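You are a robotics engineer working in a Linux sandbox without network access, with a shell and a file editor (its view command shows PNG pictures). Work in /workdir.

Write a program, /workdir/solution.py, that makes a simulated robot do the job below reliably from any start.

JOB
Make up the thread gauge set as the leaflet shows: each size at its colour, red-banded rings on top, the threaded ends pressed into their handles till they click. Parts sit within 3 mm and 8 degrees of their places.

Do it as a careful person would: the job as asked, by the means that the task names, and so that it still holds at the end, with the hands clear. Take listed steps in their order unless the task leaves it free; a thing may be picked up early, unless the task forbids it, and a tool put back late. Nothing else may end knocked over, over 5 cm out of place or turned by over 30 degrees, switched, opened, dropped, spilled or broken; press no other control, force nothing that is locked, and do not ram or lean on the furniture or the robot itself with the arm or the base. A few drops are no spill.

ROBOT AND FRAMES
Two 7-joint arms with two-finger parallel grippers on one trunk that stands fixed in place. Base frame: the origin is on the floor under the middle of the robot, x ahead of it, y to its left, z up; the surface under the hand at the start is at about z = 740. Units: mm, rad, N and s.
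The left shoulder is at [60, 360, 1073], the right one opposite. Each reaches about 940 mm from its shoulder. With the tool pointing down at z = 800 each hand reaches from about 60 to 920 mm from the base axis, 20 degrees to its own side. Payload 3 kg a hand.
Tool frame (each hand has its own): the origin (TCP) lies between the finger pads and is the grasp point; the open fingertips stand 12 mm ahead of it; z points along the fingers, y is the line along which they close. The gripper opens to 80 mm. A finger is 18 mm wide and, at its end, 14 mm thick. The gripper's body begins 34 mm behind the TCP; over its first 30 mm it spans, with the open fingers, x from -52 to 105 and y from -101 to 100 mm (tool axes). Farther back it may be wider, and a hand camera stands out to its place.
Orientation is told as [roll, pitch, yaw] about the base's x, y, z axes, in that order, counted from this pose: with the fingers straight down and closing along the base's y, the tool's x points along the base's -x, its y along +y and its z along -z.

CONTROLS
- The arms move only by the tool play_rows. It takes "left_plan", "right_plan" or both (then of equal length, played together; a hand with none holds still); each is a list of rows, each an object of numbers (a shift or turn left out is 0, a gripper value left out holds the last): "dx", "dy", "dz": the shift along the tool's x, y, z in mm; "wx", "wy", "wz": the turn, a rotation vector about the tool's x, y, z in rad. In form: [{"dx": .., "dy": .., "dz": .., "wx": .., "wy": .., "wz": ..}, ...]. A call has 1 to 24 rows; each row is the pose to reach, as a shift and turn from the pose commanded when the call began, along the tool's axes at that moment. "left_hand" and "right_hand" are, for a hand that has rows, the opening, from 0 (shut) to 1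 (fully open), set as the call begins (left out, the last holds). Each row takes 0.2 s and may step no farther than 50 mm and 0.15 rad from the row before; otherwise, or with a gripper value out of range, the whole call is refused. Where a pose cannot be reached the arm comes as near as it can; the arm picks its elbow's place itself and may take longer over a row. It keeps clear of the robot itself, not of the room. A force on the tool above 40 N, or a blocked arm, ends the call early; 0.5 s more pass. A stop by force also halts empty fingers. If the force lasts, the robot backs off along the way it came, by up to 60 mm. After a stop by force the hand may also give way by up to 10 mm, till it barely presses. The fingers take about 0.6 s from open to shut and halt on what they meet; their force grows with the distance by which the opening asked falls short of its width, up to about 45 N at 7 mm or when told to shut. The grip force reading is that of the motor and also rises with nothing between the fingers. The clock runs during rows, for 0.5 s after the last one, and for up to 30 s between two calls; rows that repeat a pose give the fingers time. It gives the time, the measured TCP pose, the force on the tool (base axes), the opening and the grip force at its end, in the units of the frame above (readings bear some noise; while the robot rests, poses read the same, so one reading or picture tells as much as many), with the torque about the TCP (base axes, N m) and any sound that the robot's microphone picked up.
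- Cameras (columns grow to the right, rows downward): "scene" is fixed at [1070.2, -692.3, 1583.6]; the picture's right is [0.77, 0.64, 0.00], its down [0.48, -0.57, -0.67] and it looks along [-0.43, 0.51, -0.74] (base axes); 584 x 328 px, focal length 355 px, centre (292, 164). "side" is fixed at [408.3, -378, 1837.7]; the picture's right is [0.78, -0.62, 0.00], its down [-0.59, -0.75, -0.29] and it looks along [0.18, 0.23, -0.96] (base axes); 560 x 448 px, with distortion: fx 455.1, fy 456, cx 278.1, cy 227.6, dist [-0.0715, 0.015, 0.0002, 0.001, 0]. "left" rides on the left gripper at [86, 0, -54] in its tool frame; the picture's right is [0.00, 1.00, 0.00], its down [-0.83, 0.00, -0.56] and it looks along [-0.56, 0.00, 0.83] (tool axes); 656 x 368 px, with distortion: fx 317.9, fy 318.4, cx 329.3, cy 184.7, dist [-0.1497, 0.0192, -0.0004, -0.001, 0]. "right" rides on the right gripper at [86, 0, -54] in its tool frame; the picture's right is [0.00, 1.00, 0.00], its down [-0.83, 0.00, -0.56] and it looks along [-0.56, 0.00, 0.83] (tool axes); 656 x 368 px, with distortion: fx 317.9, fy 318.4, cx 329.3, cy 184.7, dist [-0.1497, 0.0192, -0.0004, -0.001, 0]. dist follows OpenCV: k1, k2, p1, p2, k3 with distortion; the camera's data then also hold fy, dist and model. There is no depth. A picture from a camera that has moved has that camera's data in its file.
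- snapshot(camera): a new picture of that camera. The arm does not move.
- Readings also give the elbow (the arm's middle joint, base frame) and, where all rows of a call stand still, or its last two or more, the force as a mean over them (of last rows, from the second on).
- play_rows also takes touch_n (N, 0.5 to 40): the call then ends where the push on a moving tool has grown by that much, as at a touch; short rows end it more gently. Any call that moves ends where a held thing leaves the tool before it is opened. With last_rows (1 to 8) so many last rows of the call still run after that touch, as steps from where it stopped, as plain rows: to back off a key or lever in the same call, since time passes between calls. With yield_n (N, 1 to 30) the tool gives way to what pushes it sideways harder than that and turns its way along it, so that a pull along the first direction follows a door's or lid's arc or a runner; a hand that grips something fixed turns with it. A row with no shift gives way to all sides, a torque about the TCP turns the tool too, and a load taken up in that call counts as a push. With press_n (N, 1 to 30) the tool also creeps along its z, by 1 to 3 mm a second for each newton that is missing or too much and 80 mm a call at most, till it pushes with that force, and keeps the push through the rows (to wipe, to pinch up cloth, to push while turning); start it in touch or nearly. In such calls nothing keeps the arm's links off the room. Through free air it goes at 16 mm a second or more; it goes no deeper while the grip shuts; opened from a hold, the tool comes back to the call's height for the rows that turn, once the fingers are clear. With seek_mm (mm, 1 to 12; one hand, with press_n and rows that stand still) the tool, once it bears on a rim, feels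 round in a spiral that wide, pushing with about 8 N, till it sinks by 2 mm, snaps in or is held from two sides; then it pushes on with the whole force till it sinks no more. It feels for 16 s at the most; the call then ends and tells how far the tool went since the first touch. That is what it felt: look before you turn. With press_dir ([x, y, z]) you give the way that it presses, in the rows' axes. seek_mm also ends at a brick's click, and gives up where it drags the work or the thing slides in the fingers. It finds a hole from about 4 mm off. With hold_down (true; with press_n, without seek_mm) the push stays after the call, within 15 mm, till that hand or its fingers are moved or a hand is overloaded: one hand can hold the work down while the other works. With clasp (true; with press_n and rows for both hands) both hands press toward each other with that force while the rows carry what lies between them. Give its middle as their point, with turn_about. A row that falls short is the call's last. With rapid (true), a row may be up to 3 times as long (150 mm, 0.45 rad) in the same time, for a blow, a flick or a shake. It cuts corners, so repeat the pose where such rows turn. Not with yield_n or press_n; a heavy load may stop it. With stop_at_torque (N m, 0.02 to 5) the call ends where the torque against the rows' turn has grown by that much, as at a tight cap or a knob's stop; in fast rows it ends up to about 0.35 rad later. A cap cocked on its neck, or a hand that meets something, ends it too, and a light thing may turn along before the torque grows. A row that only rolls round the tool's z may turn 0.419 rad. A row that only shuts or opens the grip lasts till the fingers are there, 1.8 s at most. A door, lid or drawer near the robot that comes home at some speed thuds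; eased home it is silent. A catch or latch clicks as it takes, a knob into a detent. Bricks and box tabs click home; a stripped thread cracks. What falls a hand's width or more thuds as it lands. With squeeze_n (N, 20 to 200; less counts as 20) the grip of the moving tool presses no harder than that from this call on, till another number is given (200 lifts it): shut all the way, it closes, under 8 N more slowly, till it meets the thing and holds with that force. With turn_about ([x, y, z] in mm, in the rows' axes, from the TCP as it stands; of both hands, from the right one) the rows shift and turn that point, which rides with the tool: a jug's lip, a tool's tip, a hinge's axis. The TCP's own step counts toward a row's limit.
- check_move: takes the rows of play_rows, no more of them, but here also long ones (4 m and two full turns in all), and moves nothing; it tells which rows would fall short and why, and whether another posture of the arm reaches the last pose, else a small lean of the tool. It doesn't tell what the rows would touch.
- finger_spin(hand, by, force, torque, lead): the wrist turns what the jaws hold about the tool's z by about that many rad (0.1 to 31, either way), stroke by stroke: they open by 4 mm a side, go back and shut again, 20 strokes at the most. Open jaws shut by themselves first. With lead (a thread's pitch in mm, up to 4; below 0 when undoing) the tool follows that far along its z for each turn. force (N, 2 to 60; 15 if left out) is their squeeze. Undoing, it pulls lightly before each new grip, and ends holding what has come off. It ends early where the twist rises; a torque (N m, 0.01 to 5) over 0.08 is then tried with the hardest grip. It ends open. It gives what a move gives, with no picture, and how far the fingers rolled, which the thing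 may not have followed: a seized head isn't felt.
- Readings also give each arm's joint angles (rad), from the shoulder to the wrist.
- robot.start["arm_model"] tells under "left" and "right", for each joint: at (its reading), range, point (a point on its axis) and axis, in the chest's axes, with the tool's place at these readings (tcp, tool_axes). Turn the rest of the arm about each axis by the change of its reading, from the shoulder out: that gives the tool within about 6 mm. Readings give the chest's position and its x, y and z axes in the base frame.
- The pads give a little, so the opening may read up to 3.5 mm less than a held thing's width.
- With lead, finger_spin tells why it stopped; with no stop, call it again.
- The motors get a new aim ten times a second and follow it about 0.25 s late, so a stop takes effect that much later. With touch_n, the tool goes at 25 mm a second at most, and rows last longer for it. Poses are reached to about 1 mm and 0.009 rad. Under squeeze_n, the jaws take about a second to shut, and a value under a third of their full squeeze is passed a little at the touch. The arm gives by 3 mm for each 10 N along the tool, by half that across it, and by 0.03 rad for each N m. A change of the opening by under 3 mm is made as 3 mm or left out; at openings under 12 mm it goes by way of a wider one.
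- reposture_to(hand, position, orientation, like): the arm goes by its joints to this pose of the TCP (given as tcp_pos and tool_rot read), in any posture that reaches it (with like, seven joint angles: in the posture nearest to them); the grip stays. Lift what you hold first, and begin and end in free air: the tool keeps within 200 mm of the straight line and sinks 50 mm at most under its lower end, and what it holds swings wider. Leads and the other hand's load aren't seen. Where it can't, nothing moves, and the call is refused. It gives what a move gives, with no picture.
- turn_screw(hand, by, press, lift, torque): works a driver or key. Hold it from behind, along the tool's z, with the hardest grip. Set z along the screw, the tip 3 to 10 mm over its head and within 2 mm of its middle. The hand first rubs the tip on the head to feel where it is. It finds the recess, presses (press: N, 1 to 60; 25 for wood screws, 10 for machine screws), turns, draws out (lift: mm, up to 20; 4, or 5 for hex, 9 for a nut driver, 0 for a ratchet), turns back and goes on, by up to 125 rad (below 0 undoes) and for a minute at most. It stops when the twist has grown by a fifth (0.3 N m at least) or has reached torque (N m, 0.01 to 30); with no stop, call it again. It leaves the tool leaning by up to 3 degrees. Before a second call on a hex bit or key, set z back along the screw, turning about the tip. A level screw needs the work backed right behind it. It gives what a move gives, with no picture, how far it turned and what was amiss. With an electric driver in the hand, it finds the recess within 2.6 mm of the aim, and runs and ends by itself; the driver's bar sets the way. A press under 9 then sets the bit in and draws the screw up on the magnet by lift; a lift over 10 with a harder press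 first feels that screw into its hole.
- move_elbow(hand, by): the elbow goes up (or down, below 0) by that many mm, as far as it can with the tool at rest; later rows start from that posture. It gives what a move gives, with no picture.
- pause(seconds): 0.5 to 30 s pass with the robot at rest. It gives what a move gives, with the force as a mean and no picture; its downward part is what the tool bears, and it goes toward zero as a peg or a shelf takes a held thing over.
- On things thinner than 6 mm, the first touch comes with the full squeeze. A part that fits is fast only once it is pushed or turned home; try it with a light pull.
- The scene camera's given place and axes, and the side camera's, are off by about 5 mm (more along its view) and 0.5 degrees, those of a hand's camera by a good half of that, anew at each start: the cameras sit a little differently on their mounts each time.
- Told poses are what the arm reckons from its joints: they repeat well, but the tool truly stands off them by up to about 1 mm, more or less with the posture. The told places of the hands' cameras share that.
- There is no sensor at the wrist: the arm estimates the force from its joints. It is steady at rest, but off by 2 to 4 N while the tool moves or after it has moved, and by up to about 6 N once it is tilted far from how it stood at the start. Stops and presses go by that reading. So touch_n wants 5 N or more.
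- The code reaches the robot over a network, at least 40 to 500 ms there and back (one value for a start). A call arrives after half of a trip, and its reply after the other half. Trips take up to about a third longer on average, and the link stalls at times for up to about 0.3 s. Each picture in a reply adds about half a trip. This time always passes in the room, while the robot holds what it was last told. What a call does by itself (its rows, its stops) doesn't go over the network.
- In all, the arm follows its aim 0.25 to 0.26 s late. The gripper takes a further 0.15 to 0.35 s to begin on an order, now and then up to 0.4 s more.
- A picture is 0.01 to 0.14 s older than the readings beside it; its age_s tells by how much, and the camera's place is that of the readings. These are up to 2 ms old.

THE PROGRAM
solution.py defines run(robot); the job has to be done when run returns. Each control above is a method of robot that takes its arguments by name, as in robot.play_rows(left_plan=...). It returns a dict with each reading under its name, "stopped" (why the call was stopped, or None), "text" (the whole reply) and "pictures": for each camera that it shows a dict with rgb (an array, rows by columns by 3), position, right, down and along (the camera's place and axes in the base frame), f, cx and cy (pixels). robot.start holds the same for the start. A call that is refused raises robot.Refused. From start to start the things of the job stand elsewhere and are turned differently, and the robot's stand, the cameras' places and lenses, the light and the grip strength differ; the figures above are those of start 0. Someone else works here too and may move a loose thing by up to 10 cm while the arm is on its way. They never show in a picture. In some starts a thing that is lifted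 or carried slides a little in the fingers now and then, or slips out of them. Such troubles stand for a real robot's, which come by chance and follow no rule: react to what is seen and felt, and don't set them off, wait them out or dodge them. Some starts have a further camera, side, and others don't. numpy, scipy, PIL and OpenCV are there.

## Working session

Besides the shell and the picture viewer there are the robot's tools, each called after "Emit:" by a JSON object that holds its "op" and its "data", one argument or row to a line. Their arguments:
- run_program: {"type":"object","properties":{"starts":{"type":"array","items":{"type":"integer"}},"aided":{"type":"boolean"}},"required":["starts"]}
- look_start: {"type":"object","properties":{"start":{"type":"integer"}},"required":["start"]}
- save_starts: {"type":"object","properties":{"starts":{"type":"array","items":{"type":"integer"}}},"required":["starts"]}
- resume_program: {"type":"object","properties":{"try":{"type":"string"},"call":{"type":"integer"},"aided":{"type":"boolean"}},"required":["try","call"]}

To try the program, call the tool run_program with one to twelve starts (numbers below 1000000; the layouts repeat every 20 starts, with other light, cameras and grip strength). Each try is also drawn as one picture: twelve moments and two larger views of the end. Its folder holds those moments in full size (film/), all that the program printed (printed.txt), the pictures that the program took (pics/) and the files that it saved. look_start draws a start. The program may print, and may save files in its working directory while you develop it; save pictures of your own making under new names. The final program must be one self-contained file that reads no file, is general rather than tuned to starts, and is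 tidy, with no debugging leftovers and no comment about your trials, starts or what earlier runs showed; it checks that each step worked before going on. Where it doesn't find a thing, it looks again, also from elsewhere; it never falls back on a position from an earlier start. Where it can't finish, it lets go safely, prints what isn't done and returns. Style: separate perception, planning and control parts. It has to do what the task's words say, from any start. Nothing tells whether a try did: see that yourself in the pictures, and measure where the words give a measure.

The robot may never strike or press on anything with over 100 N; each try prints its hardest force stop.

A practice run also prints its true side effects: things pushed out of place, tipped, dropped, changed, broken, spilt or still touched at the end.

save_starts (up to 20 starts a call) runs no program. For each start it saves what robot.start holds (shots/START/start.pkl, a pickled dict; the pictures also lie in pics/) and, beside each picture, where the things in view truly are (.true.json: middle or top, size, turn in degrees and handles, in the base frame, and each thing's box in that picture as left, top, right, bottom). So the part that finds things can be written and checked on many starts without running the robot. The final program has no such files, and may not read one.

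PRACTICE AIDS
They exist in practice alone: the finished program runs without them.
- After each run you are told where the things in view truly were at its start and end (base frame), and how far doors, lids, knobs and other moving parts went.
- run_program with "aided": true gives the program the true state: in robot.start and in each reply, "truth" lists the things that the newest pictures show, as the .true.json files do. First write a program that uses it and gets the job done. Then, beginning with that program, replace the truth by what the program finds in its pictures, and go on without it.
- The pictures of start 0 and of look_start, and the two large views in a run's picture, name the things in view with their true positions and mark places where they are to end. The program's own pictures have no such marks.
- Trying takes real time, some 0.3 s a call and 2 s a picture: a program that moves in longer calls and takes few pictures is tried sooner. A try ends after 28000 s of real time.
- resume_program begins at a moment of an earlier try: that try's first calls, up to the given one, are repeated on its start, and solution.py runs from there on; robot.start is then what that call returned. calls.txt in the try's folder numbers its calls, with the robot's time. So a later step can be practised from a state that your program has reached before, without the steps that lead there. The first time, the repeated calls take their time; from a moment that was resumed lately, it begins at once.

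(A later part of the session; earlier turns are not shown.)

```bash
cd /workdir && cat src/24_fit.py src/25_gleam.py
```

```text
# ======================================================================================
# Perception: fitting a body's edges to pictures
# ======================================================================================

class Outline:
    """The edges of a body that a view shows past some screens, and where the picture has them."""

    def __init__(self, body, view, screens, reach):
        self.view = view
        self.trace(body, screens)
        if len(self.points):
            self.search(reach)

    def trace(self, body, screens):
        view = self.view
        eye = body.pose.local(view.eye)
        pixel = np.linalg.norm(eye) / view.focal
        spacing = max(2.0, 3.5 * pixel)
        points, tangents = map(np.concatenate, zip(*(p.edges(eye, spacing) for p in body.pieces if p.colour != DULL)))
        points, tangents = body.pose.world(points), tangents @ body.pose.rot.T
        inside = view.shows(points)
        points, tangents = points[inside], tangents[inside]
        far = np.linalg.norm(points - view.eye, axis=1)
        aside = np.cross(tangents, unit(points - view.eye))
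        keep = np.linalg.norm(aside, axis=1) > 0.3
        aside = unit(aside)
        (depth_a, a), (depth_b, b) = (body.cast(view.eye, unit(points + s * aside - view.eye)) for s in (-0.2, 0.2))
        keep &= (a != b) & (np.minimum(a, b) < DULL) & (np.minimum(depth_a, depth_b) > far - 2)
        for screen in screens:
            for s in (-2 * pixel, 2 * pixel):
                keep[keep] = screen.cast(view.eye, unit((points + s * aside - view.eye)[keep]))[0] > far[keep] - 1
        self.points, tangents, outward = points[keep], tangents[keep], (aside * np.sign(b - a)[:, None])[keep]
        self.inner, self.outer = np.minimum(a, b)[keep], np.maximum(a, b)[keep]
        self.pixels = view.project(self.points)
        normals = unit((view.project(self.points + 0.1 * tangents) - self.pixels)[:, ::-1] * [1, -1])
        self.normals = normals * np.sign(((view.project(self.points + 0.1 * outward) - self.pixels) * normals).sum(1))[:, None]

    def search(self, reach):
        """Looks along each normal for the sharpest step from the inner colour to the outer one."""
        steps = np.arange(-reach - 2, reach + 2.01, 0.5)
        rgb = self.view.colours(self.pixels[:, None] + steps[None, :, None] * self.normals[:, None])
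        self.shades = np.zeros((2, *rgb.shape[:2]))
        for shade, colours in zip(self.shades, (self.inner, self.outer)):
            for colour in set(colours[colours < DULL]):
                shade[colours == colour] = tint(rgb[colours == colour], colour)
        inner, outer = np.clip(self.shades, -0.7, 3)
        before, after = slice(None, -8), slice(8, None)
        change = (inner[:, before] - inner[:, after]) + (outer[:, after] - outer[:, before])
        gate = np.clip(change / 0.6, 0, 1) * np.clip(inner[:, before] + 0.6, 0, 1)
        slope = np.linalg.norm(rgb[:, 5:-3] - rgb[:, 3:-5], axis=2)
        steps = steps[4:-4]
        merit = np.sqrt(slope) * (gate + 0.03) / (1 + (steps / (1.5 * reach)) ** 2)
        best, row = np.clip(merit.argmax(1), 1, len(steps) - 2), np.arange(len(rgb))
        a, b, c = merit[row, best - 1], merit[row, best], merit[row, best + 1]
        self.misses = steps[best] + 0.25 * np.clip((a - c) / np.minimum(a - 2 * b + c, -1e-6), -2, 2)
        self.trust = gate[row, best] * np.clip(slope[row, best] / 12, 0, 1) * (b >= a) * (b >= c)

    def rates(self):
        """How far each edge point moves along its normal for each mm that it is shifted."""
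        seen = self.view.camera.local(self.points)
        rates = np.c_[self.normals, -(self.normals * seen[:, :2]).sum(1) / seen[:, 2]]
        return (rates * self.view.focal / seen[:, 2:]) @ self.view.camera.rot.T

    def weights(self, reach):
        return self.trust / (1 + (self.misses / (0.3 * reach)) ** 2)


def outlines(body, views, screens, reach):
    found = (Outline(body, view, [*view.fingers, *screens], reach) for view in views)
    return [outline for outline in found if len(outline.points)]


def twist_rates(rates, levers):
    return np.c_[rates, np.cross(levers, rates)]


def offset(pose, guess):
    """The shift and turn from guess to pose, in base axes."""
    return np.r_[pose.pos - guess.pos, rotvec_of(pose.rot @ guess.rot.T)]


def stiffness(shifts, turns, axes=np.eye(3)):
    """How firmly a guess holds, from how far it may be off along and about these axes."""
    scaled = np.kron(np.eye(2), axes) / np.r_[shifts, turns]
    return scaled @ scaled.T


def align(body, views, held, reaches=(6, 4, 2.5, 1.5, 1.5), screens=()):
    """The pose, near the body's own, at which its edges fit the views best."""
    pose = body.pose
    for reach in reaches:
        normal, right = held.copy(), -held @ offset(pose, body.pose)
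        for outline in outlines(Body(body.pieces, pose), views, screens, reach):
            rates = twist_rates(outline.rates(), outline.points - pose.pos)
            weighted = rates.T * outline.weights(reach) / (0.7 * reach) ** 2
            normal, right = normal + weighted @ rates, right + weighted @ outline.misses
        step = np.linalg.solve(normal, right)
        pose = Pose(pose.pos + step[:3], turn(step[3:]) @ pose.rot)
    return pose


def agreement(body, views, screens=()):
    """From 0 to 1, how well the views bear out the body's edges, colour by colour."""
    found = outlines(body, views, screens, 2.0)
    if not found:
        return 0.0
    colours = np.concatenate([outline.inner for outline in found])
    met = np.concatenate([outline.trust / (1 + (outline.misses / 1.3) ** 4) for outline in found])
    groups = [met[colours == colour] for colour in set(colours)]
    return np.average([group.mean() for group in groups], weights=[len(group) ** 0.5 for group in groups])


def pad_shift(views):
    """The shift of the views' camera, along its own axes, at which the fingers' black pads stand out best."""
    view = views[0]
    dark = np.mean([np.clip(tint(one.rgb, DARK), 0, 1) for one in views], 0, np.float32)
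    shifts = np.transpose(combinations(np.arange(-7, 7.1, 0.7), np.arange(-7, 7.1, 0.7), np.arange(-14, 14.1, 1.4)))
    contrast = 0
    for pad in view.pads:
        rim, along = pad.pieces[0].rim(1.5)
        for side in (-1, 1):
            spots = np.c_[rim + side * 0.8 * along[:, ::-1] * [-1, 1], np.full(len(rim), pad.pieces[0].high)]
            pixels = view.project(pad.pose.world(spots) - (shifts @ view.camera.rot.T)[:, None]).astype(np.float32)
            contrast = contrast + side * cv2.remap(dark, pixels, None, cv2.INTER_LINEAR).sum(1)
    return shifts[contrast.argmax()]


def calibrate(fixture, views):
    """Finds how the views' camera sits on its hand, from the fingers and a level fixture, and the fixture's pose."""
    pose, told = fixture.pose, views[0].arm.mount
    mount = Pose(told.world(pad_shift(views)), told.rot)
    held = 1 / np.array([50, 50, 1.0, 0.1, 4, 4, 4, 0.005, 0.005, 0.005]) ** 2
    for reach in (9, 7, 5, 3, 2, 2):
        strayed = told.inverse() * mount
        normal, right = np.diag(held), -held * np.r_[0, 0, pose.pos[2], 0, strayed.pos, rotvec_of(strayed.rot)]
        for view in views:
            view.place(mount)
        pads = [Outline(pad, view, (), min(reach, 4)) for view in views for pad in view.pads]
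        for outline in pads + outlines(Body(fixture.pieces, pose), views, (), reach):
            rates, camera = outline.rates(), outline.view.camera
            rates = np.c_[twist_rates(rates, outline.points - pose.pos)[:, [0, 1, 2, 5]] * (outline not in pads),
                          -twist_rates(rates @ camera.rot, camera.local(outline.points))]
            weighted = rates.T * outline.weights(reach) / 2.0 ** 2
            normal, right = normal + weighted @ rates, right + weighted @ outline.misses
        step = np.linalg.solve(normal, right)
        pose, mount = Pose(pose.pos + step[:3], turn_z(step[3]) @ pose.rot), mount * Pose(step[4:7], turn(step[7:]))
    for view in views:
        view.place(mount)
    return pose, mount
# ======================================================================================
# Perception: fitting a threaded end, whose flanks mirror what lies around it
# ======================================================================================

def standardised(values, noise):
    values = values - values.mean(-1, keepdims=True)
    return values / np.sqrt((values ** 2).sum(-1, keepdims=True) + noise ** 2 * values.shape[-1])


def grain_of(mask):
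    """The strength and doubled angle of a mask's edges, as complex numbers."""
    down, right = np.gradient(cv2.GaussianBlur(mask.astype(np.float32), (0, 0), 0.6))
    slope = (right + 1j * down).ravel()
    return slope ** 2 / (np.abs(slope) + 1e-6)


class Likeness:
    """What a view should show of an end at about a pose.

    The steel is grey where it mirrors the ceiling, and lighter on the shank and the cap's rim than on the thread.
    Each zone is compared with the picture's greyness and lightness, and each edge with its grain.
    """

    STEP, BAND, SHADE = 1.2, 4.5, 2.5
    # Zones: thread and polished steel, each mirroring the ceiling or the floor; the cap; the shade around.
    GREY = np.array([0.01, -0.01, 0.57, -0.18, -0.16, -0.34])
    LIGHT = np.array([-0.11, -0.29, 0.22, -0.25, -0.05, 0.11])
    COLOUR = 0.14
    # Edges: the flanks, the tips, the thread's bounds, the cap, the thread's ridges.
    GRAIN = np.array([0.42, 1.14, 0.2, -0.08, 0.14])

    def __init__(self, end, pose, view, screens):
        self.view, self.colour = view, cv2.extractChannel(view.layers(), end.index)
        pixel = np.linalg.norm(pose.pos - view.eye) / view.focal
        corners = view.project(pose.world(np.concatenate([piece.vertices() for piece in end.pieces])))
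        low, high = corners.min(0) - self.BAND / pixel, corners.max(0) + self.BAND / pixel
        step = max(self.STEP / pixel, 1.0, (high - low).max() / 70)
        pixels = np.dstack(np.meshgrid(*map(np.arange, low, high, [step] * 2)))
        self.grid, rays = pixels.shape[:2], view.rays(pixels.reshape(-1, 2))
        depth, colours = end.body(pose).cast(view.eye, rays)
        inside = np.isfinite(depth)
        away, nearest = ndimage.distance_transform_edt(~inside.reshape(self.grid), return_indices=True)
        away, depth = away.ravel() * step * pixel, depth.reshape(self.grid)[tuple(nearest)].ravel()
        points = view.eye + rays * depth[:, None]
        zones, edges = self.divide(end, pose, rays, pose.local(points), inside, colours == end.index)
        keep = (away < self.BAND) & view.shows(points)
        for screen in [*view.fingers, *screens]:
            keep[keep] = screen.cast(view.eye, rays[keep])[0] > depth[keep] - 1
        self.shown = (keep & inside).sum() / inside.sum()
        keep[0] |= not keep.any()
        self.points = pose.local(points[keep])
        self.zones = standardised(np.r_[zones, [~inside & (away < self.SHADE)]][:, keep], 0.14).T.astype(np.float32)
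        self.edges = (edges[:, keep].T / (np.abs(edges[:, keep]).sum(1) + 0.01 * keep.sum())).astype(np.complex64)

    def divide(self, end, pose, rays, points, inside, cap):
        """Each sample's share in the zones of the end itself, and the grain that each edge gives it."""
        half = end.length / 2
        levels = np.array([-half, SHANK_LENGTH - half, half - 2, half])
        on_face = np.abs(points[:, 2:] - levels).min(1) < 0.05
        normals = np.where(on_face[:, None], UP, unit(points * [1, 1, 0])) @ pose.rot.T
        skyward = np.clip((rays[:, 2] - 2 * (rays * normals).sum(1) * normals[:, 2] + 0.25) / 0.7, 0, 1)
        thread = inside & ~on_face & (points[:, 2] > levels[1]) & (points[:, 2] < levels[2])
        polished = inside & ~thread & ~cap
        zones = [thread * skyward, thread * (1 - skyward), polished * skyward, polished * (1 - skyward), cap]
        along = (unit(np.diff(self.view.project(pose.world([-UP, UP])), axis=0)[0]) @ [1, 1j]) ** 2
        rim, bounds, disc = (grain_of(mask.reshape(self.grid)) for mask in (inside, thread, cap))
        sideways = 0.5 - 0.5 * np.real(rim * np.conj(along)) / (np.abs(rim) + 1e-9)
        return np.array(zones), np.array([rim * sideways, rim * (1 - sideways), bounds * (np.abs(rim) < 0.05), disc, 0.3 * thread * along])

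    def features(self, poses):
        pixels = self.view.project(poses.pos[:, None] + self.points @ poses.rot.transpose(0, 2, 1)).astype(np.float32)
        steel, light, real, imaginary = cv2.split(cv2.remap(self.view.sheen(), pixels, None, cv2.INTER_LINEAR) / np.float32(255))
        colour = cv2.remap(self.colour, pixels, None, cv2.INTER_LINEAR) / np.float32(255)
        return np.c_[standardised(steel, 0.1) @ self.zones, standardised(light, 0.03) @ self.zones,
                     standardised(colour, 0.08) @ self.zones[:, 4], np.real((2 * real - 1 - 1j * (2 * imaginary - 1)) @ self.edges)]

    def rate(self, poses):
        """How well the end explains the view at each of these poses."""
        return self.features(poses) @ np.r_[self.GREY, self.LIGHT, self.COLOUR, self.GRAIN]


def align_end(end, guess, views, held, screens=(), rounds=9):
    """The pose, near a guess that holds this firmly, at which an end explains the views best, and how well."""
    firmness, directions = np.linalg.eigh(held + 1e4 * np.outer(*[np.r_[0, 0, 0, guess.rot[:, 2]]] * 2))
    freedoms = 0.4 * (directions / np.sqrt(firmness)).T
    freedoms = freedoms[np.linalg.norm(freedoms * [1, 1, 1, 15, 15, 15], axis=1) > 0.45]
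    trials = np.transpose(combinations(*[[0.0, -1, 1]] * len(freedoms)))
    trials = trials[np.abs(trials).sum(1) <= 2]
    trials = np.r_[trials, 2 * trials[np.abs(trials).sum(1) == 1]]
    pose, best, scale = guess, np.zeros(len(freedoms)), 1.0
    for done in range(rounds):
        if done % 3 == 0:
            likenesses = [Likeness(end, pose, view, screens) for view in views]
            shares = np.array([one.shown ** 2 * (200 / np.linalg.norm(one.view.eye - pose.pos)) ** 2 for one in likenesses])
        amounts = best + scale * trials
        shifts, turns = np.split(amounts @ freedoms, 2, axis=1)
        poses = Pose(guess.pos + shifts, turn(turns) @ guess.rot)
        scores = sum(share * one.rate(poses) for share, one in zip(shares, likenesses)) / max(shares.sum(), 0.05)
        scores = scores - 0.002 * (amounts ** 2).sum(1)
        pick = scores.argmax()
        pose, best, scale = poses[pick], amounts[pick], scale * (0.8 if pick else 0.5)
        if scores[pick] < 0.15 * min(done, 3):
            break
    return pose, scores[pick]
```

```bash
cd /workdir && cat src/26_search.py src/28_scene.py
```

```text
# ======================================================================================
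# Perception: searching for the parts
# ======================================================================================

class Overhead:
    """The colours that some views show on level planes within a window."""

    CELL = 2.0

    def __init__(self, views, centre, half):
        self.views = views
        self.corner = np.asarray(centre, float)[:2] - half
        self.shape = tuple((2 * np.asarray(half) / self.CELL).astype(int))
        self.cells = np.moveaxis(np.indices(self.shape), 0, -1) * self.CELL + self.corner
        self.levels = {}

    def at(self, z):
        """One map for each colour, on the plane at about this height."""
        z = 4 * round(z / 4)
        if z not in self.levels:
            total = np.zeros((*self.shape, STEEL + 2), np.float32)
            for view in self.views:
                layers = view.plan(view.layers(), np.r_[self.corner, z], [0, self.CELL, 0], [self.CELL, 0, 0], self.shape[::-1])
                away = np.dstack([self.cells - view.eye[:2], np.full(self.shape, z - view.eye[2])]).astype(np.float32)
                ahead = away @ view.camera.rot[:, 2] > 0
                total += layers * (ahead * (4e4 / (away ** 2).sum(2)) ** 2)[..., None]
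            self.levels[z] = cv2.split(total[..., :-1] / (total[..., -1:] + 1e-3))
        return self.levels[z]

    def stencils(self, pieces, rot):
        """For each colour of a body seen from above: a kernel that weighs it against its surroundings."""
        corners = sorted(((piece.vertices() @ rot.T, piece.colour) for piece in pieces), key=lambda item: item[0][:, 2].max())
        radii = (np.max([np.abs(points[:, :2]).max(0) for points, _ in corners], 0) / self.CELL).astype(int) + 4
        colours = np.full(8 * radii + 4, ANY, np.uint8)
        for points, colour in corners:
            spots = (4 * (points[:, :2] / self.CELL + radii) + 1.5)[:, ::-1]
            cv2.fillConvexPoly(colours, cv2.convexHull(spots.round().astype(np.int32)), int(colour))
        kernels = {}
        for colour in np.unique(colours[colours <= STEEL]):
            inside = (colours == colour).astype(np.uint8)
            around = cv2.dilate(inside, cv2.getStructuringElement(cv2.MORPH_ELLIPSE, (21, 21))) - inside
            kernel = (inside / inside.sum() - around / around.sum()) * inside.sum() ** 0.3
            kernels[colour] = cv2.resize(kernel.astype(np.float32), None, fx=0.25, fy=0.25, interpolation=cv2.INTER_AREA)
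        full = sum(np.maximum(kernel, 0).sum() for kernel in kernels.values())
        return {colour: kernel / full for colour, kernel in kernels.items()}

    def floors(self, stand, leaflet):
        """The heights of the table, the mat and the stand, each with the cells where a thing may be seen on it."""
        local = np.abs((self.cells - stand.pos[:2]) @ stand.rot[:2, :2])
        beyond_mat, beyond_stand = (local - MAT_HALF).max(2), (local - STAND_HALF).max(2)
        table = beyond_mat > -10
        if leaflet:
            behind, aside, _ = np.moveaxis((self.cells - leaflet.pose.pos[:2]) @ leaflet.pose.rot[:2], -1, 0)
            table &= (behind < 5) | (np.abs(aside) > LEAFLET_WIDTH / 2 + behind)
        return {TABLE_Z: table, MAT_Z: (beyond_mat < 20) & (beyond_stand > -10), STAND_Z: beyond_stand < 10}

    def matches(self, pieces, rots, floors, count, middle=0.0, top=0.0):
        """The likeliest poses of a body at these turns; its middle, and what shows of it, are so high over its floor."""
        best, which = np.full(self.shape, -1, np.float32), np.zeros(self.shape, int)
        options = []
        for rot in rots:
            kernels = self.stencils(pieces, rot)
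            for floor, cells in floors.items():
                maps = self.at(floor + top)
                score = cells * sum(cv2.filter2D(maps[colour], -1, kernel) for colour, kernel in kernels.items())
                which[score > best] = len(options)
                best = np.maximum(best, score)
                options.append((floor + middle, rot))
        peaks = np.argwhere((best == ndimage.maximum_filter(best, 9)) & (best > 0.12))
        peaks = sorted(map(tuple, peaks), key=lambda peak: -best[peak])[:count]
        return [(best[peak], Pose(np.r_[self.cells[peak], options[which[peak]][0]], options[which[peak]][1])) for peak in peaks]


def find_stand(views):
    """The stand's pose, as told by its colour patches, or None."""
    pieces = [piece for piece in stand_pieces() if piece.colour <= PURPLE]
    found = Overhead(views, (560, 0), np.array([400, 500])).matches(pieces, turn_z(np.radians(np.arange(-48, 49, 3))), {0: True}, 1, top=STAND_Z)
    if not found or found[0][0] < 0.4:
        return None
    pose = align(Body(stand_pieces(), found[0][1]), views, stiffness((20, 20, 1), (1e-3, 1e-3, 0.1)), (8, 6, 4, 3))
    return Pose(pose.pos, levelled(pose))


def find_leaflet(views, stand):
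    """The leaflet, as told by its pale lower edge behind the mat, or None."""
    margin = [slab((0, 14), (-LEAFLET_WIDTH / 2, LEAFLET_WIDTH / 2), 0, 0.02, STEEL)]
    overhead = Overhead(views, stand.world((230, 0, 0)), np.array([150, 380]))
    found = overhead.matches(margin, stand.rot @ turn_z(np.radians(np.arange(-26, 27, 2))), {TABLE_Z + 2: True}, 1)
    if not found:
        return None
    return leaflet_body(align(Body(margin, found[0][1]), views, stiffness((8, 8, 0.5), (1e-3, 1e-3, 0.05)), (6, 4, 3, 2)))


def find_cloths(overhead):
    """A low mound for each large orange patch."""
    mask = (overhead.at(MAT_Z)[ORANGE] > 0.3).astype(np.uint8)
    mounds = []
    for contour in cv2.findContours(cv2.morphologyEx(mask, cv2.MORPH_OPEN, np.ones((3, 3))), cv2.RETR_EXTERNAL, cv2.CHAIN_APPROX_SIMPLE)[0]:
        if cv2.contourArea(contour) * overhead.CELL ** 2 > 4000:
            hull = cv2.approxPolyDP(cv2.convexHull(contour, clockwise=True), 1, True)[:, 0, ::-1] * overhead.CELL + overhead.corner
            middle = (hull.max(0) + hull.min(0)) / 2
            tiers = [Prism((hull - middle) * share, 0, top, DULL) for share, top in ((0.93, 18), (0.87, 30), (0.78, 45))]
            mounds.append(Body(tiers, Pose(np.r_[middle, TABLE_Z], np.eye(3))))
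    return mounds


def lying_rot(azimuth, slope=0.0):
    """A part with its top toward this azimuth, raised by slope, and a handle's flat turned down."""
    azimuth, slope = np.asarray(azimuth, float), np.asarray(slope, float)
    return frame(heading(azimuth) * np.cos(slope)[..., None] + np.sin(slope)[..., None] * UP, UP)


def is_upright(pose):
    return pose.rot[2, 2] > 0.7


def mat_edge(stand, point):
    """How far a point lies beyond the mat's nearest edge, and the way out over that edge."""
    local = stand.local(point)[:2]
    beyond = np.abs(local) - MAT_HALF
    axis = beyond.argmax()
    return beyond[axis], stand.rot[:, axis] * np.sign(local[axis])


def support_heights(stand, point):
    """The heights of what a thing with its middle above this point may rest on."""
    local = stand.local(point)[:2]
    to_block = np.abs(local - np.array(HANDLE_BLOCKS + END_BLOCKS)).max(1).min()
    beyond_stand, beyond_mat = (np.abs(local) - STAND_HALF).max(), mat_edge(stand, point)[0]
    options = {STAND_Z: beyond_stand < 2, BLOCK_FLOOR_Z: to_block < 4, BLOCK_Z: to_block < 14,
               MAT_Z: beyond_stand > 0 and beyond_mat < 6 and to_block > 4, TABLE_Z: beyond_mat > -6}
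    return [height for height, possible in options.items() if possible]


def levelled(pose):
    """The orientation nearest to the pose's in which a part stands or lies level."""
    if is_upright(pose):
        return turn(swing(pose.rot[:, 2], UP)) @ pose.rot
    return lying_rot(np.arctan2(pose.rot[1, 2], pose.rot[0, 2]))


def leaning(pose):
    """The angle by which a part's axis is off standing or lying level."""
    return np.arccos(min(abs(levelled(pose)[:, 2] @ pose.rot[:, 2]), 1))


def lying_stiffness(rot):
    return stiffness((0.4, 5, 5), (0.3, 0.02, 0.05), rot)


def resting_guesses(part, stand, pose):
    """The ways in which a part seen at about this pose may rest there, each with how firmly it holds."""
    def at(height, rot):
        return Pose(np.r_[pose.pos[:2], height], rot)

    beyond, outward = mat_edge(stand, pose.pos)
    floors, rot = support_heights(stand, pose.pos), levelled(pose)
    radius, half, step = part.width / 2, part.length / 2, MAT_Z - TABLE_Z
    if not is_upright(pose):
        guesses = [(at(floor + radius, rot), lying_stiffness(rot)) for floor in floors]
        if -6 < beyond < half * abs(rot[:, 2] @ outward) + 8:
            sloping = rot @ turn([0, -0.3 * np.sign(rot[:, 2] @ outward), 0])
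            guesses.append((at(MAT_Z + radius - 4, sloping), stiffness((5, 5, 5), (0.3, 0.15, 0.3), rot)))
        return guesses
    lean = 0.02 if part.is_ring else 0.05
    guesses = [(at(floor + half, rot), stiffness((5, 5, 0.4), (lean, lean, 0.3))) for floor in floors]
    if part.is_ring and -5 < beyond < radius + 10:
        tilt = 0.3
        for _ in range(5):
            tilt = np.arctan2(step, np.clip(beyond - 2 * half * np.sin(tilt) + radius * np.cos(tilt), step, 1.9 * radius))
        middle = at(TABLE_Z + radius * np.sin(tilt) + half * np.cos(tilt), turn(tilt * np.cross(UP, outward)))
        guesses.append((middle.shifted(-half * np.sin(tilt) * outward), stiffness((5, 5, 1.5), (0.06, 0.06, 0.3))))
    return guesses


def propped_guesses(part, pose):
    """The ways in which a ring or a lying part, seen at about this pose, may be propped up on something."""
    if is_upright(pose) and not part.is_ring:
        return []
    rot, held = levelled(pose), stiffness((6, 6, 6), (0.2, 0.2, 0.2))
    hinges = heading(np.arange(6) * np.pi / 3) if part.is_ring else np.outer([-1, 1], rot[:, 1])
    rise = 0.15 * max(part.width, part.length) * (leaning(pose) < 0.1)
    return [(Pose(pose.pos + rise * UP, turn(0.3 * hinge) @ rot), held) for hinge in hinges]


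LEAST_SCORE = {"go ring": 0.4, "no-go ring": 0.4, "handle": 0.32, "end": 0.55}


@dataclass
class Sighting:
    """A pose of a part, the views that it was fitted to, and by how much its score passes the least that counts."""

    part: Part
    pose: Pose
    views: list
    merit: float


def best_views(views, point, count=4):
    """The nearest views that show a point past the fingers."""
    def shows(view):
        ray = unit(point - view.eye)[None]
        return view.shows(point[None])[0] and all(np.isinf(finger.cast(view.eye, ray)[0][0]) for finger in view.fingers)
    return sorted(filter(shows, views), key=lambda view: np.linalg.norm(view.eye - point))[:count]


def sight(part, guess, held, views, screens, reaches=(6, 4, 2.5, 1.5)):
    """Fits a part to the views, beginning at a guess, and rates the fit."""
    if part.kind == "end":
        pose, score = align_end(part, guess, views[:3], held, screens)
    else:
        pose = align(part.body(guess), views, held, reaches, screens)
        strain = offset(pose, guess) @ held @ offset(pose, guess)
        score = agreement(part.body(pose), views, screens) - 0.01 * max(strain - 6, 0)
    return Sighting(part, pose, views, score - LEAST_SCORE[part.kind])


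def rough_poses(part, overhead, floors):
    """Where in the overhead's window a part may be, as told by its colour."""
    spins = np.radians([0, 15, 30, 45] if part.kind == "handle" else [0])
    found = overhead.matches(part.pieces, turn_z(spins), floors, 4 if part.is_ring else 2, part.length / 2, part.length)
    if part.kind == "handle":
        found += overhead.matches(part.pieces, lying_rot(np.radians(np.arange(0, 360, 15))), floors, 2, part.width / 2, part.width / 2)
    return [pose for _, pose in found]


def rough_lying_ends(ends, overhead, floors, others):
    """Where in the overhead's window these ends may lie, clear of some other bodies, whichever way round."""
    rots, fits, places = lying_rot(np.radians(np.arange(0, 180, 15))), [], []
    for end in ends:
        radius = end.width / 2
        for _, spot in overhead.matches([column(0.8 * end.width, -20, 20, STEEL)], rots, floors, 1500 // end.size, radius, radius):
            if all(body.clearance(spot.pos + [[0, 0, -radius], [0, 0, 0]]).min() > 2 for body in others):
                views = best_views(overhead.views, spot.pos, 1)
                fits += [align_end(end, guess, views, lying_stiffness(guess.rot), rounds=3) for guess in both_ways(spot)]
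    for pose, _ in sorted(fits, key=lambda fit: -fit[1]):
        if all(np.linalg.norm(pose.pos - place.pos) > 6 for place in places):
            places.append(pose)
    return places[:4 + len(ends)]


def both_ways(pose):
    return [pose, Pose(pose.pos, turn_z(np.pi) @ pose.rot)]


def share_out(found):
    """Gives each part one of its sightings, so that no two parts get the same place."""
    found = sorted((one for one in found if one.merit > 0), key=lambda one: -one.merit)
    parts, places, table = list(dict.fromkeys(one.part for one in found)), [], {}
    for one in found:
        near = [i for i, place in enumerate(places) if np.linalg.norm((place - one.pose.pos)[:2]) < 14]
        if not near:
            places.append(one.pose.pos)
        table.setdefault((parts.index(one.part), near[0] if near else len(places) - 1), one)
    scores = np.zeros((len(parts), len(places)))
    for cell, one in table.items():
        scores[cell] = one.merit + 0.4
    return [table[cell] for cell in zip(*linear_sum_assignment(scores, maximize=True)) if cell in table]
def respun(part, rot, like):
    """The same attitude of a part, spun about its axis as near to another orientation as its symmetry allows."""
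    spin = np.arctan2(rot[:, 1] @ like[:, 0], rot[:, 0] @ like[:, 0])
    return rot @ turn_z(spin - wrap(spin, np.pi / 3) if part.kind == "handle" else spin)


def held_as(part, grasp, view):
    """The tool's pose in the frame of the upright part that it holds, which may have slid, as its camera sees that.

    An end's distance from the camera shows too poorly for more than a slide along its axis to be told.
    """
    guess, closing = view.tool * grasp.inverse(), view.tool.rot[:, 1]
    sideways, play = np.cross(closing, UP), 0.3 if part.kind == "end" else 2.5
    held = stiffness((play, 0.3, 2.5), (0.01, 0.025 * play, 0.01), np.c_[sideways, closing, UP])
    shifts = [0 * UP, -5 * UP, -11 * UP] + ([] if part.kind == "end" else [-5 * sideways, 5 * sideways])
    fits = [sight(part, guess.shifted(shift), held, [view], (), (10, 7, 4, 2.5, 1.5)) for shift in shifts]
    best = max(fits, key=lambda one: one.merit - 0.012 * np.linalg.norm(one.pose.pos - guess.pos))
    return best.pose.inverse() * view.tool if best.merit > -0.1 else grasp


class Scene:
    """What is known of the table: the stand, the parts, and what else is in the way."""

    WINDOW = np.array([320, 660])
    CLEAR_MERIT = 0.25

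    def __init__(self):
        self.stand, self.leaflet, self.cloths = None, None, []
        self.parts = [Part(kind, index) for kind in KINDS for index in range(len(SIZES))]
        self.marked = stand_pieces() + mat_pieces()

    def part(self, kind, index):
        return self.parts[KINDS.index(kind) * len(SIZES) + index]

    def fixture(self):
        return Body(self.marked, self.stand)

    def seat_of(self, part):
        """The pose in which the hand is to leave a part: a handle's flats along the row, an end not yet pressed home."""
        handle = self.part("handle", part.index)
        if part.kind == "end" and handle.placed:
            top = handle.pose.world(handle.length / 2 * UP)
            return Pose(np.r_[top[:2], self.stand.world(part.seat())[2] + UNPRESSED], self.stand.rot)
        return self.stand * Pose(part.seat(), turn_z(np.pi / 2))

    def is_seated(self, part):
        """Whether a part's pose is that of its seat; an end need not be pressed home."""
        off = self.stand.local(part.pose.pos) - part.seat()
        seat = self.seat_of(part).rot
        askew = part.kind == "handle" and not part.squared and respun(part, part.pose.rot, seat)[:, 0] @ seat[:, 0] < np.cos(0.1)
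        proud = 3.2 + UNPRESSED * (part.kind == "end")
        return np.linalg.norm(off[:2]) < 3.2 and -3.2 < off[2] < proud and tilt_of(part.pose) < np.radians(7) and not askew

    def loose_parts(self):
        return [part for part in self.parts if not part.placed]

    def neighbours(self, part, reach):
        """The loose parts within reach of one, nearest first."""
        apart = {other: np.linalg.norm(other.pose.pos - part.pose.pos) for other in self.loose_parts() if other.pose}
        return sorted((other for other in apart if other is not part and apart[other] < reach), key=apart.get)

    def bodies(self, without=None):
        """Everything known but the fixture."""
        parts = [part.body() for part in self.parts if part.pose and part is not without]
        return parts + self.cloths + ([self.leaflet] if self.leaflet else [])

    def screens(self, views, point, without):
        """The bodies that may hide from the views what is around a point."""
        rays = np.concatenate([np.linspace(point, view.eye, 24) for view in views] or [point[None]])
        solid = [piece for piece in self.marked if piece.colour == DULL and piece.clearance(self.stand.local(rays)).min() < 45]
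        near = [body for body in self.bodies(without) if body.clearance(rays).min() < 45]
        return near + ([Body(solid, self.stand)] if solid else [])

    # ---- the stand

    def move_stand(self, pose):
        """Takes over a new pose of the stand, which the parts that are in place follow."""
        for part in self.parts:
            if part.placed:
                part.put(pose * (self.stand.inverse() * part.pose))
        self.stand = pose

    def refit_stand(self, views, screens=()):
        """Corrects the stand's pose by the marks that the views show. False if they don't bear it out."""
        screens = [*screens, *(part.body() for part in self.parts if part.pose)]
        guess = Body(self.marked, Pose(self.stand.pos * [1, 1, 0], self.stand.rot))
        pose = align(guess, views, stiffness((1.5, 1.5, 0.6), (1e-4, 1e-4, 0.004)), (6, 4, 2.5, 1.5), screens)
        if agreement(Body(self.marked, pose), views, screens) < 0.4:
            return False
        self.move_stand(Pose(pose.pos, levelled(pose)))
        return True

    # ---- the parts

    def is_over_seat(self, part, pose):
        return is_upright(pose) and np.linalg.norm((self.stand.local(pose.pos) - part.seat())[:2]) < 10

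    def guesses(self, part, pose):
        """The ways in which a part seen at about this pose may rest, each with how firmly it holds."""
        if not self.is_over_seat(part, pose):
            return resting_guesses(part, self.stand, pose)
        seat, held = self.stand.world(part.seat()), stiffness((1.2, 1.2, 1.5), (0.03, 0.03, 0.2))
        return [(Pose(seat + lift * UP, levelled(pose)), held) for lift in (0, UNPRESSED)[:1 + (part.kind == "end")]]

    def oddness(self, part, pose):
        """A penalty for a pose that leans, that reaches into the mat, or that what is under the seat may feign."""
        corners = np.abs(self.stand.local(pose.world(np.concatenate([piece.vertices() for piece in part.pieces]))))
        sunk = np.minimum((MAT_HALF - corners[:, :2]).min(1), MAT_Z - corners[:, 2]).max()
        feigned = (0.04 if part.kind == "handle" else 0.22) * self.is_over_seat(part, pose)
        return (0.015 if part.is_ring else 0.04) * (leaning(pose) > 0.06) + 0.04 * max(sunk - 2.5, 0) + feigned

    def best_sighting(self, part, poses, views, screens=(), thorough=True):
        """The best fit of a part near any of some poses; if thorough, also where it is propped up."""
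        def best(guesses, doubt=0.0):
            found = [sight(part, guess, held, views, screens) for guess, held in guesses]
            found = [replace(one, merit=one.merit - self.oddness(part, one.pose) - doubt) for one in found]
            return max(found, key=lambda one: one.merit, default=Sighting(part, poses[0], [], -1.0))

        views = best_views(views, poses[0].pos)
        screens = [*screens, *self.screens(views, poses[0].pos, part)]
        found = [best([guess for pose in poses for guess in self.guesses(part, pose)] if views else [])]
        pose, merit = found[0].pose, found[0].merit
        if part.kind == "handle" and is_upright(pose) and merit > -0.2:
            held = stiffness((1, 1, 0.4), (0.01, 0.01, 0.3))
            found.append(best([(Pose(pose.pos, pose.rot @ turn_z(spin)), held) for spin in (-0.35, 0.35)]))
        if thorough and views and merit < self.CLEAR_MERIT:
            kept = [(poses[0], stiffness((3, 3, 3), (0.1, 0.1, 0.2)))] if leaning(poses[0]) > 0.1 else []
            found.append(best(kept + propped_guesses(part, pose), 0.1))
        return max(found, key=lambda one: one.merit)

    def refit(self, part, view, screens=(), thorough=True):
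        """Corrects a part's pose by a new view, and by the earlier ones if they still hold. False if it isn't there."""
        found = self.best_sighting(part, [part.pose], [view], screens, thorough)
        if found.merit <= 0:
            return False
        if part.views:
            joint = self.best_sighting(part, [part.pose, found.pose], [view, *part.views], screens, thorough)
            check = sight(part, joint.pose, stiffness([1.2] * 3, [0.02] * 3), [view], self.screens([view], joint.pose.pos, part))
            if joint.merit > 0 and check.merit > found.merit - 0.1:
                found = joint
        part.put(Pose(found.pose.pos, respun(part, found.pose.rot, part.pose.rot)), found.views)
        return True

    def review(self, part, view):
        """Corrects the poses of the stand, of a part and of its neighbours. False if the part isn't there."""
        self.refit_stand([view])
        for other in self.neighbours(part, 90):
            self.refit(other, view, thorough=False)
        return self.refit(part, view)

    def take_for_other_size(self, end, share):
        """Swaps an end with the loose one whose size is this share of its own. False if there is none."""
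        other = min((part for part in self.parts if part.kind == "end"), key=lambda part: abs(part.size - share * end.size))
        if other is end or other.placed or abs(other.size - share * end.size) > 1.5:
            return False
        pose, end.last_seen = end.pose, other.last_seen
        other.put(pose)
        end.forget()
        return True

    def search(self, views, parts, centre, half):
        """Looks for these parts in a window; those that aren't found there have no pose afterwards."""
        def sightings(part, places):
            found = [self.best_sighting(part, poses, views, thorough=False) for poses in places]
            if places and max(one.merit for one in found) < self.CLEAR_MERIT:
                found += [self.best_sighting(part, poses, views) for poses in places[:3]]
            found = [one for one in found if all(body.clearance(one.pose.pos) > 0 for body in known)]
            return [replace(one, merit=one.merit - 0.08 * sum(np.linalg.norm(place - one.pose.pos) < 12 for place in part.false_places))
                    for one in found]

        overhead = Overhead(views, centre, half)
        floors, found = overhead.floors(self.stand, self.leaflet), []
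        for part in parts:
            part.forget()
        known = self.bodies()
        for part in parts:
            found += sightings(part, [[pose] for pose in [*rough_poses(part, overhead, floors), self.seat_of(part)]])
        ends = [part for part in parts if part.kind == "end"]
        known += [one.part.body(one.pose) for one in share_out(found) if one.part not in ends]
        places = [both_ways(pose) for pose in rough_lying_ends(ends, overhead, floors, known)]
        found += [one for end in ends for one in sightings(end, places)]
        for one in share_out(found):
            one.part.put(one.pose, one.views)
        return overhead

    def survey(self, views):
        """Finds all that isn't in its place yet."""
        self.leaflet = find_leaflet(views, self.stand) or self.leaflet
        self.cloths = find_cloths(self.search(views, self.loose_parts(), self.stand.pos, self.WINDOW))
```

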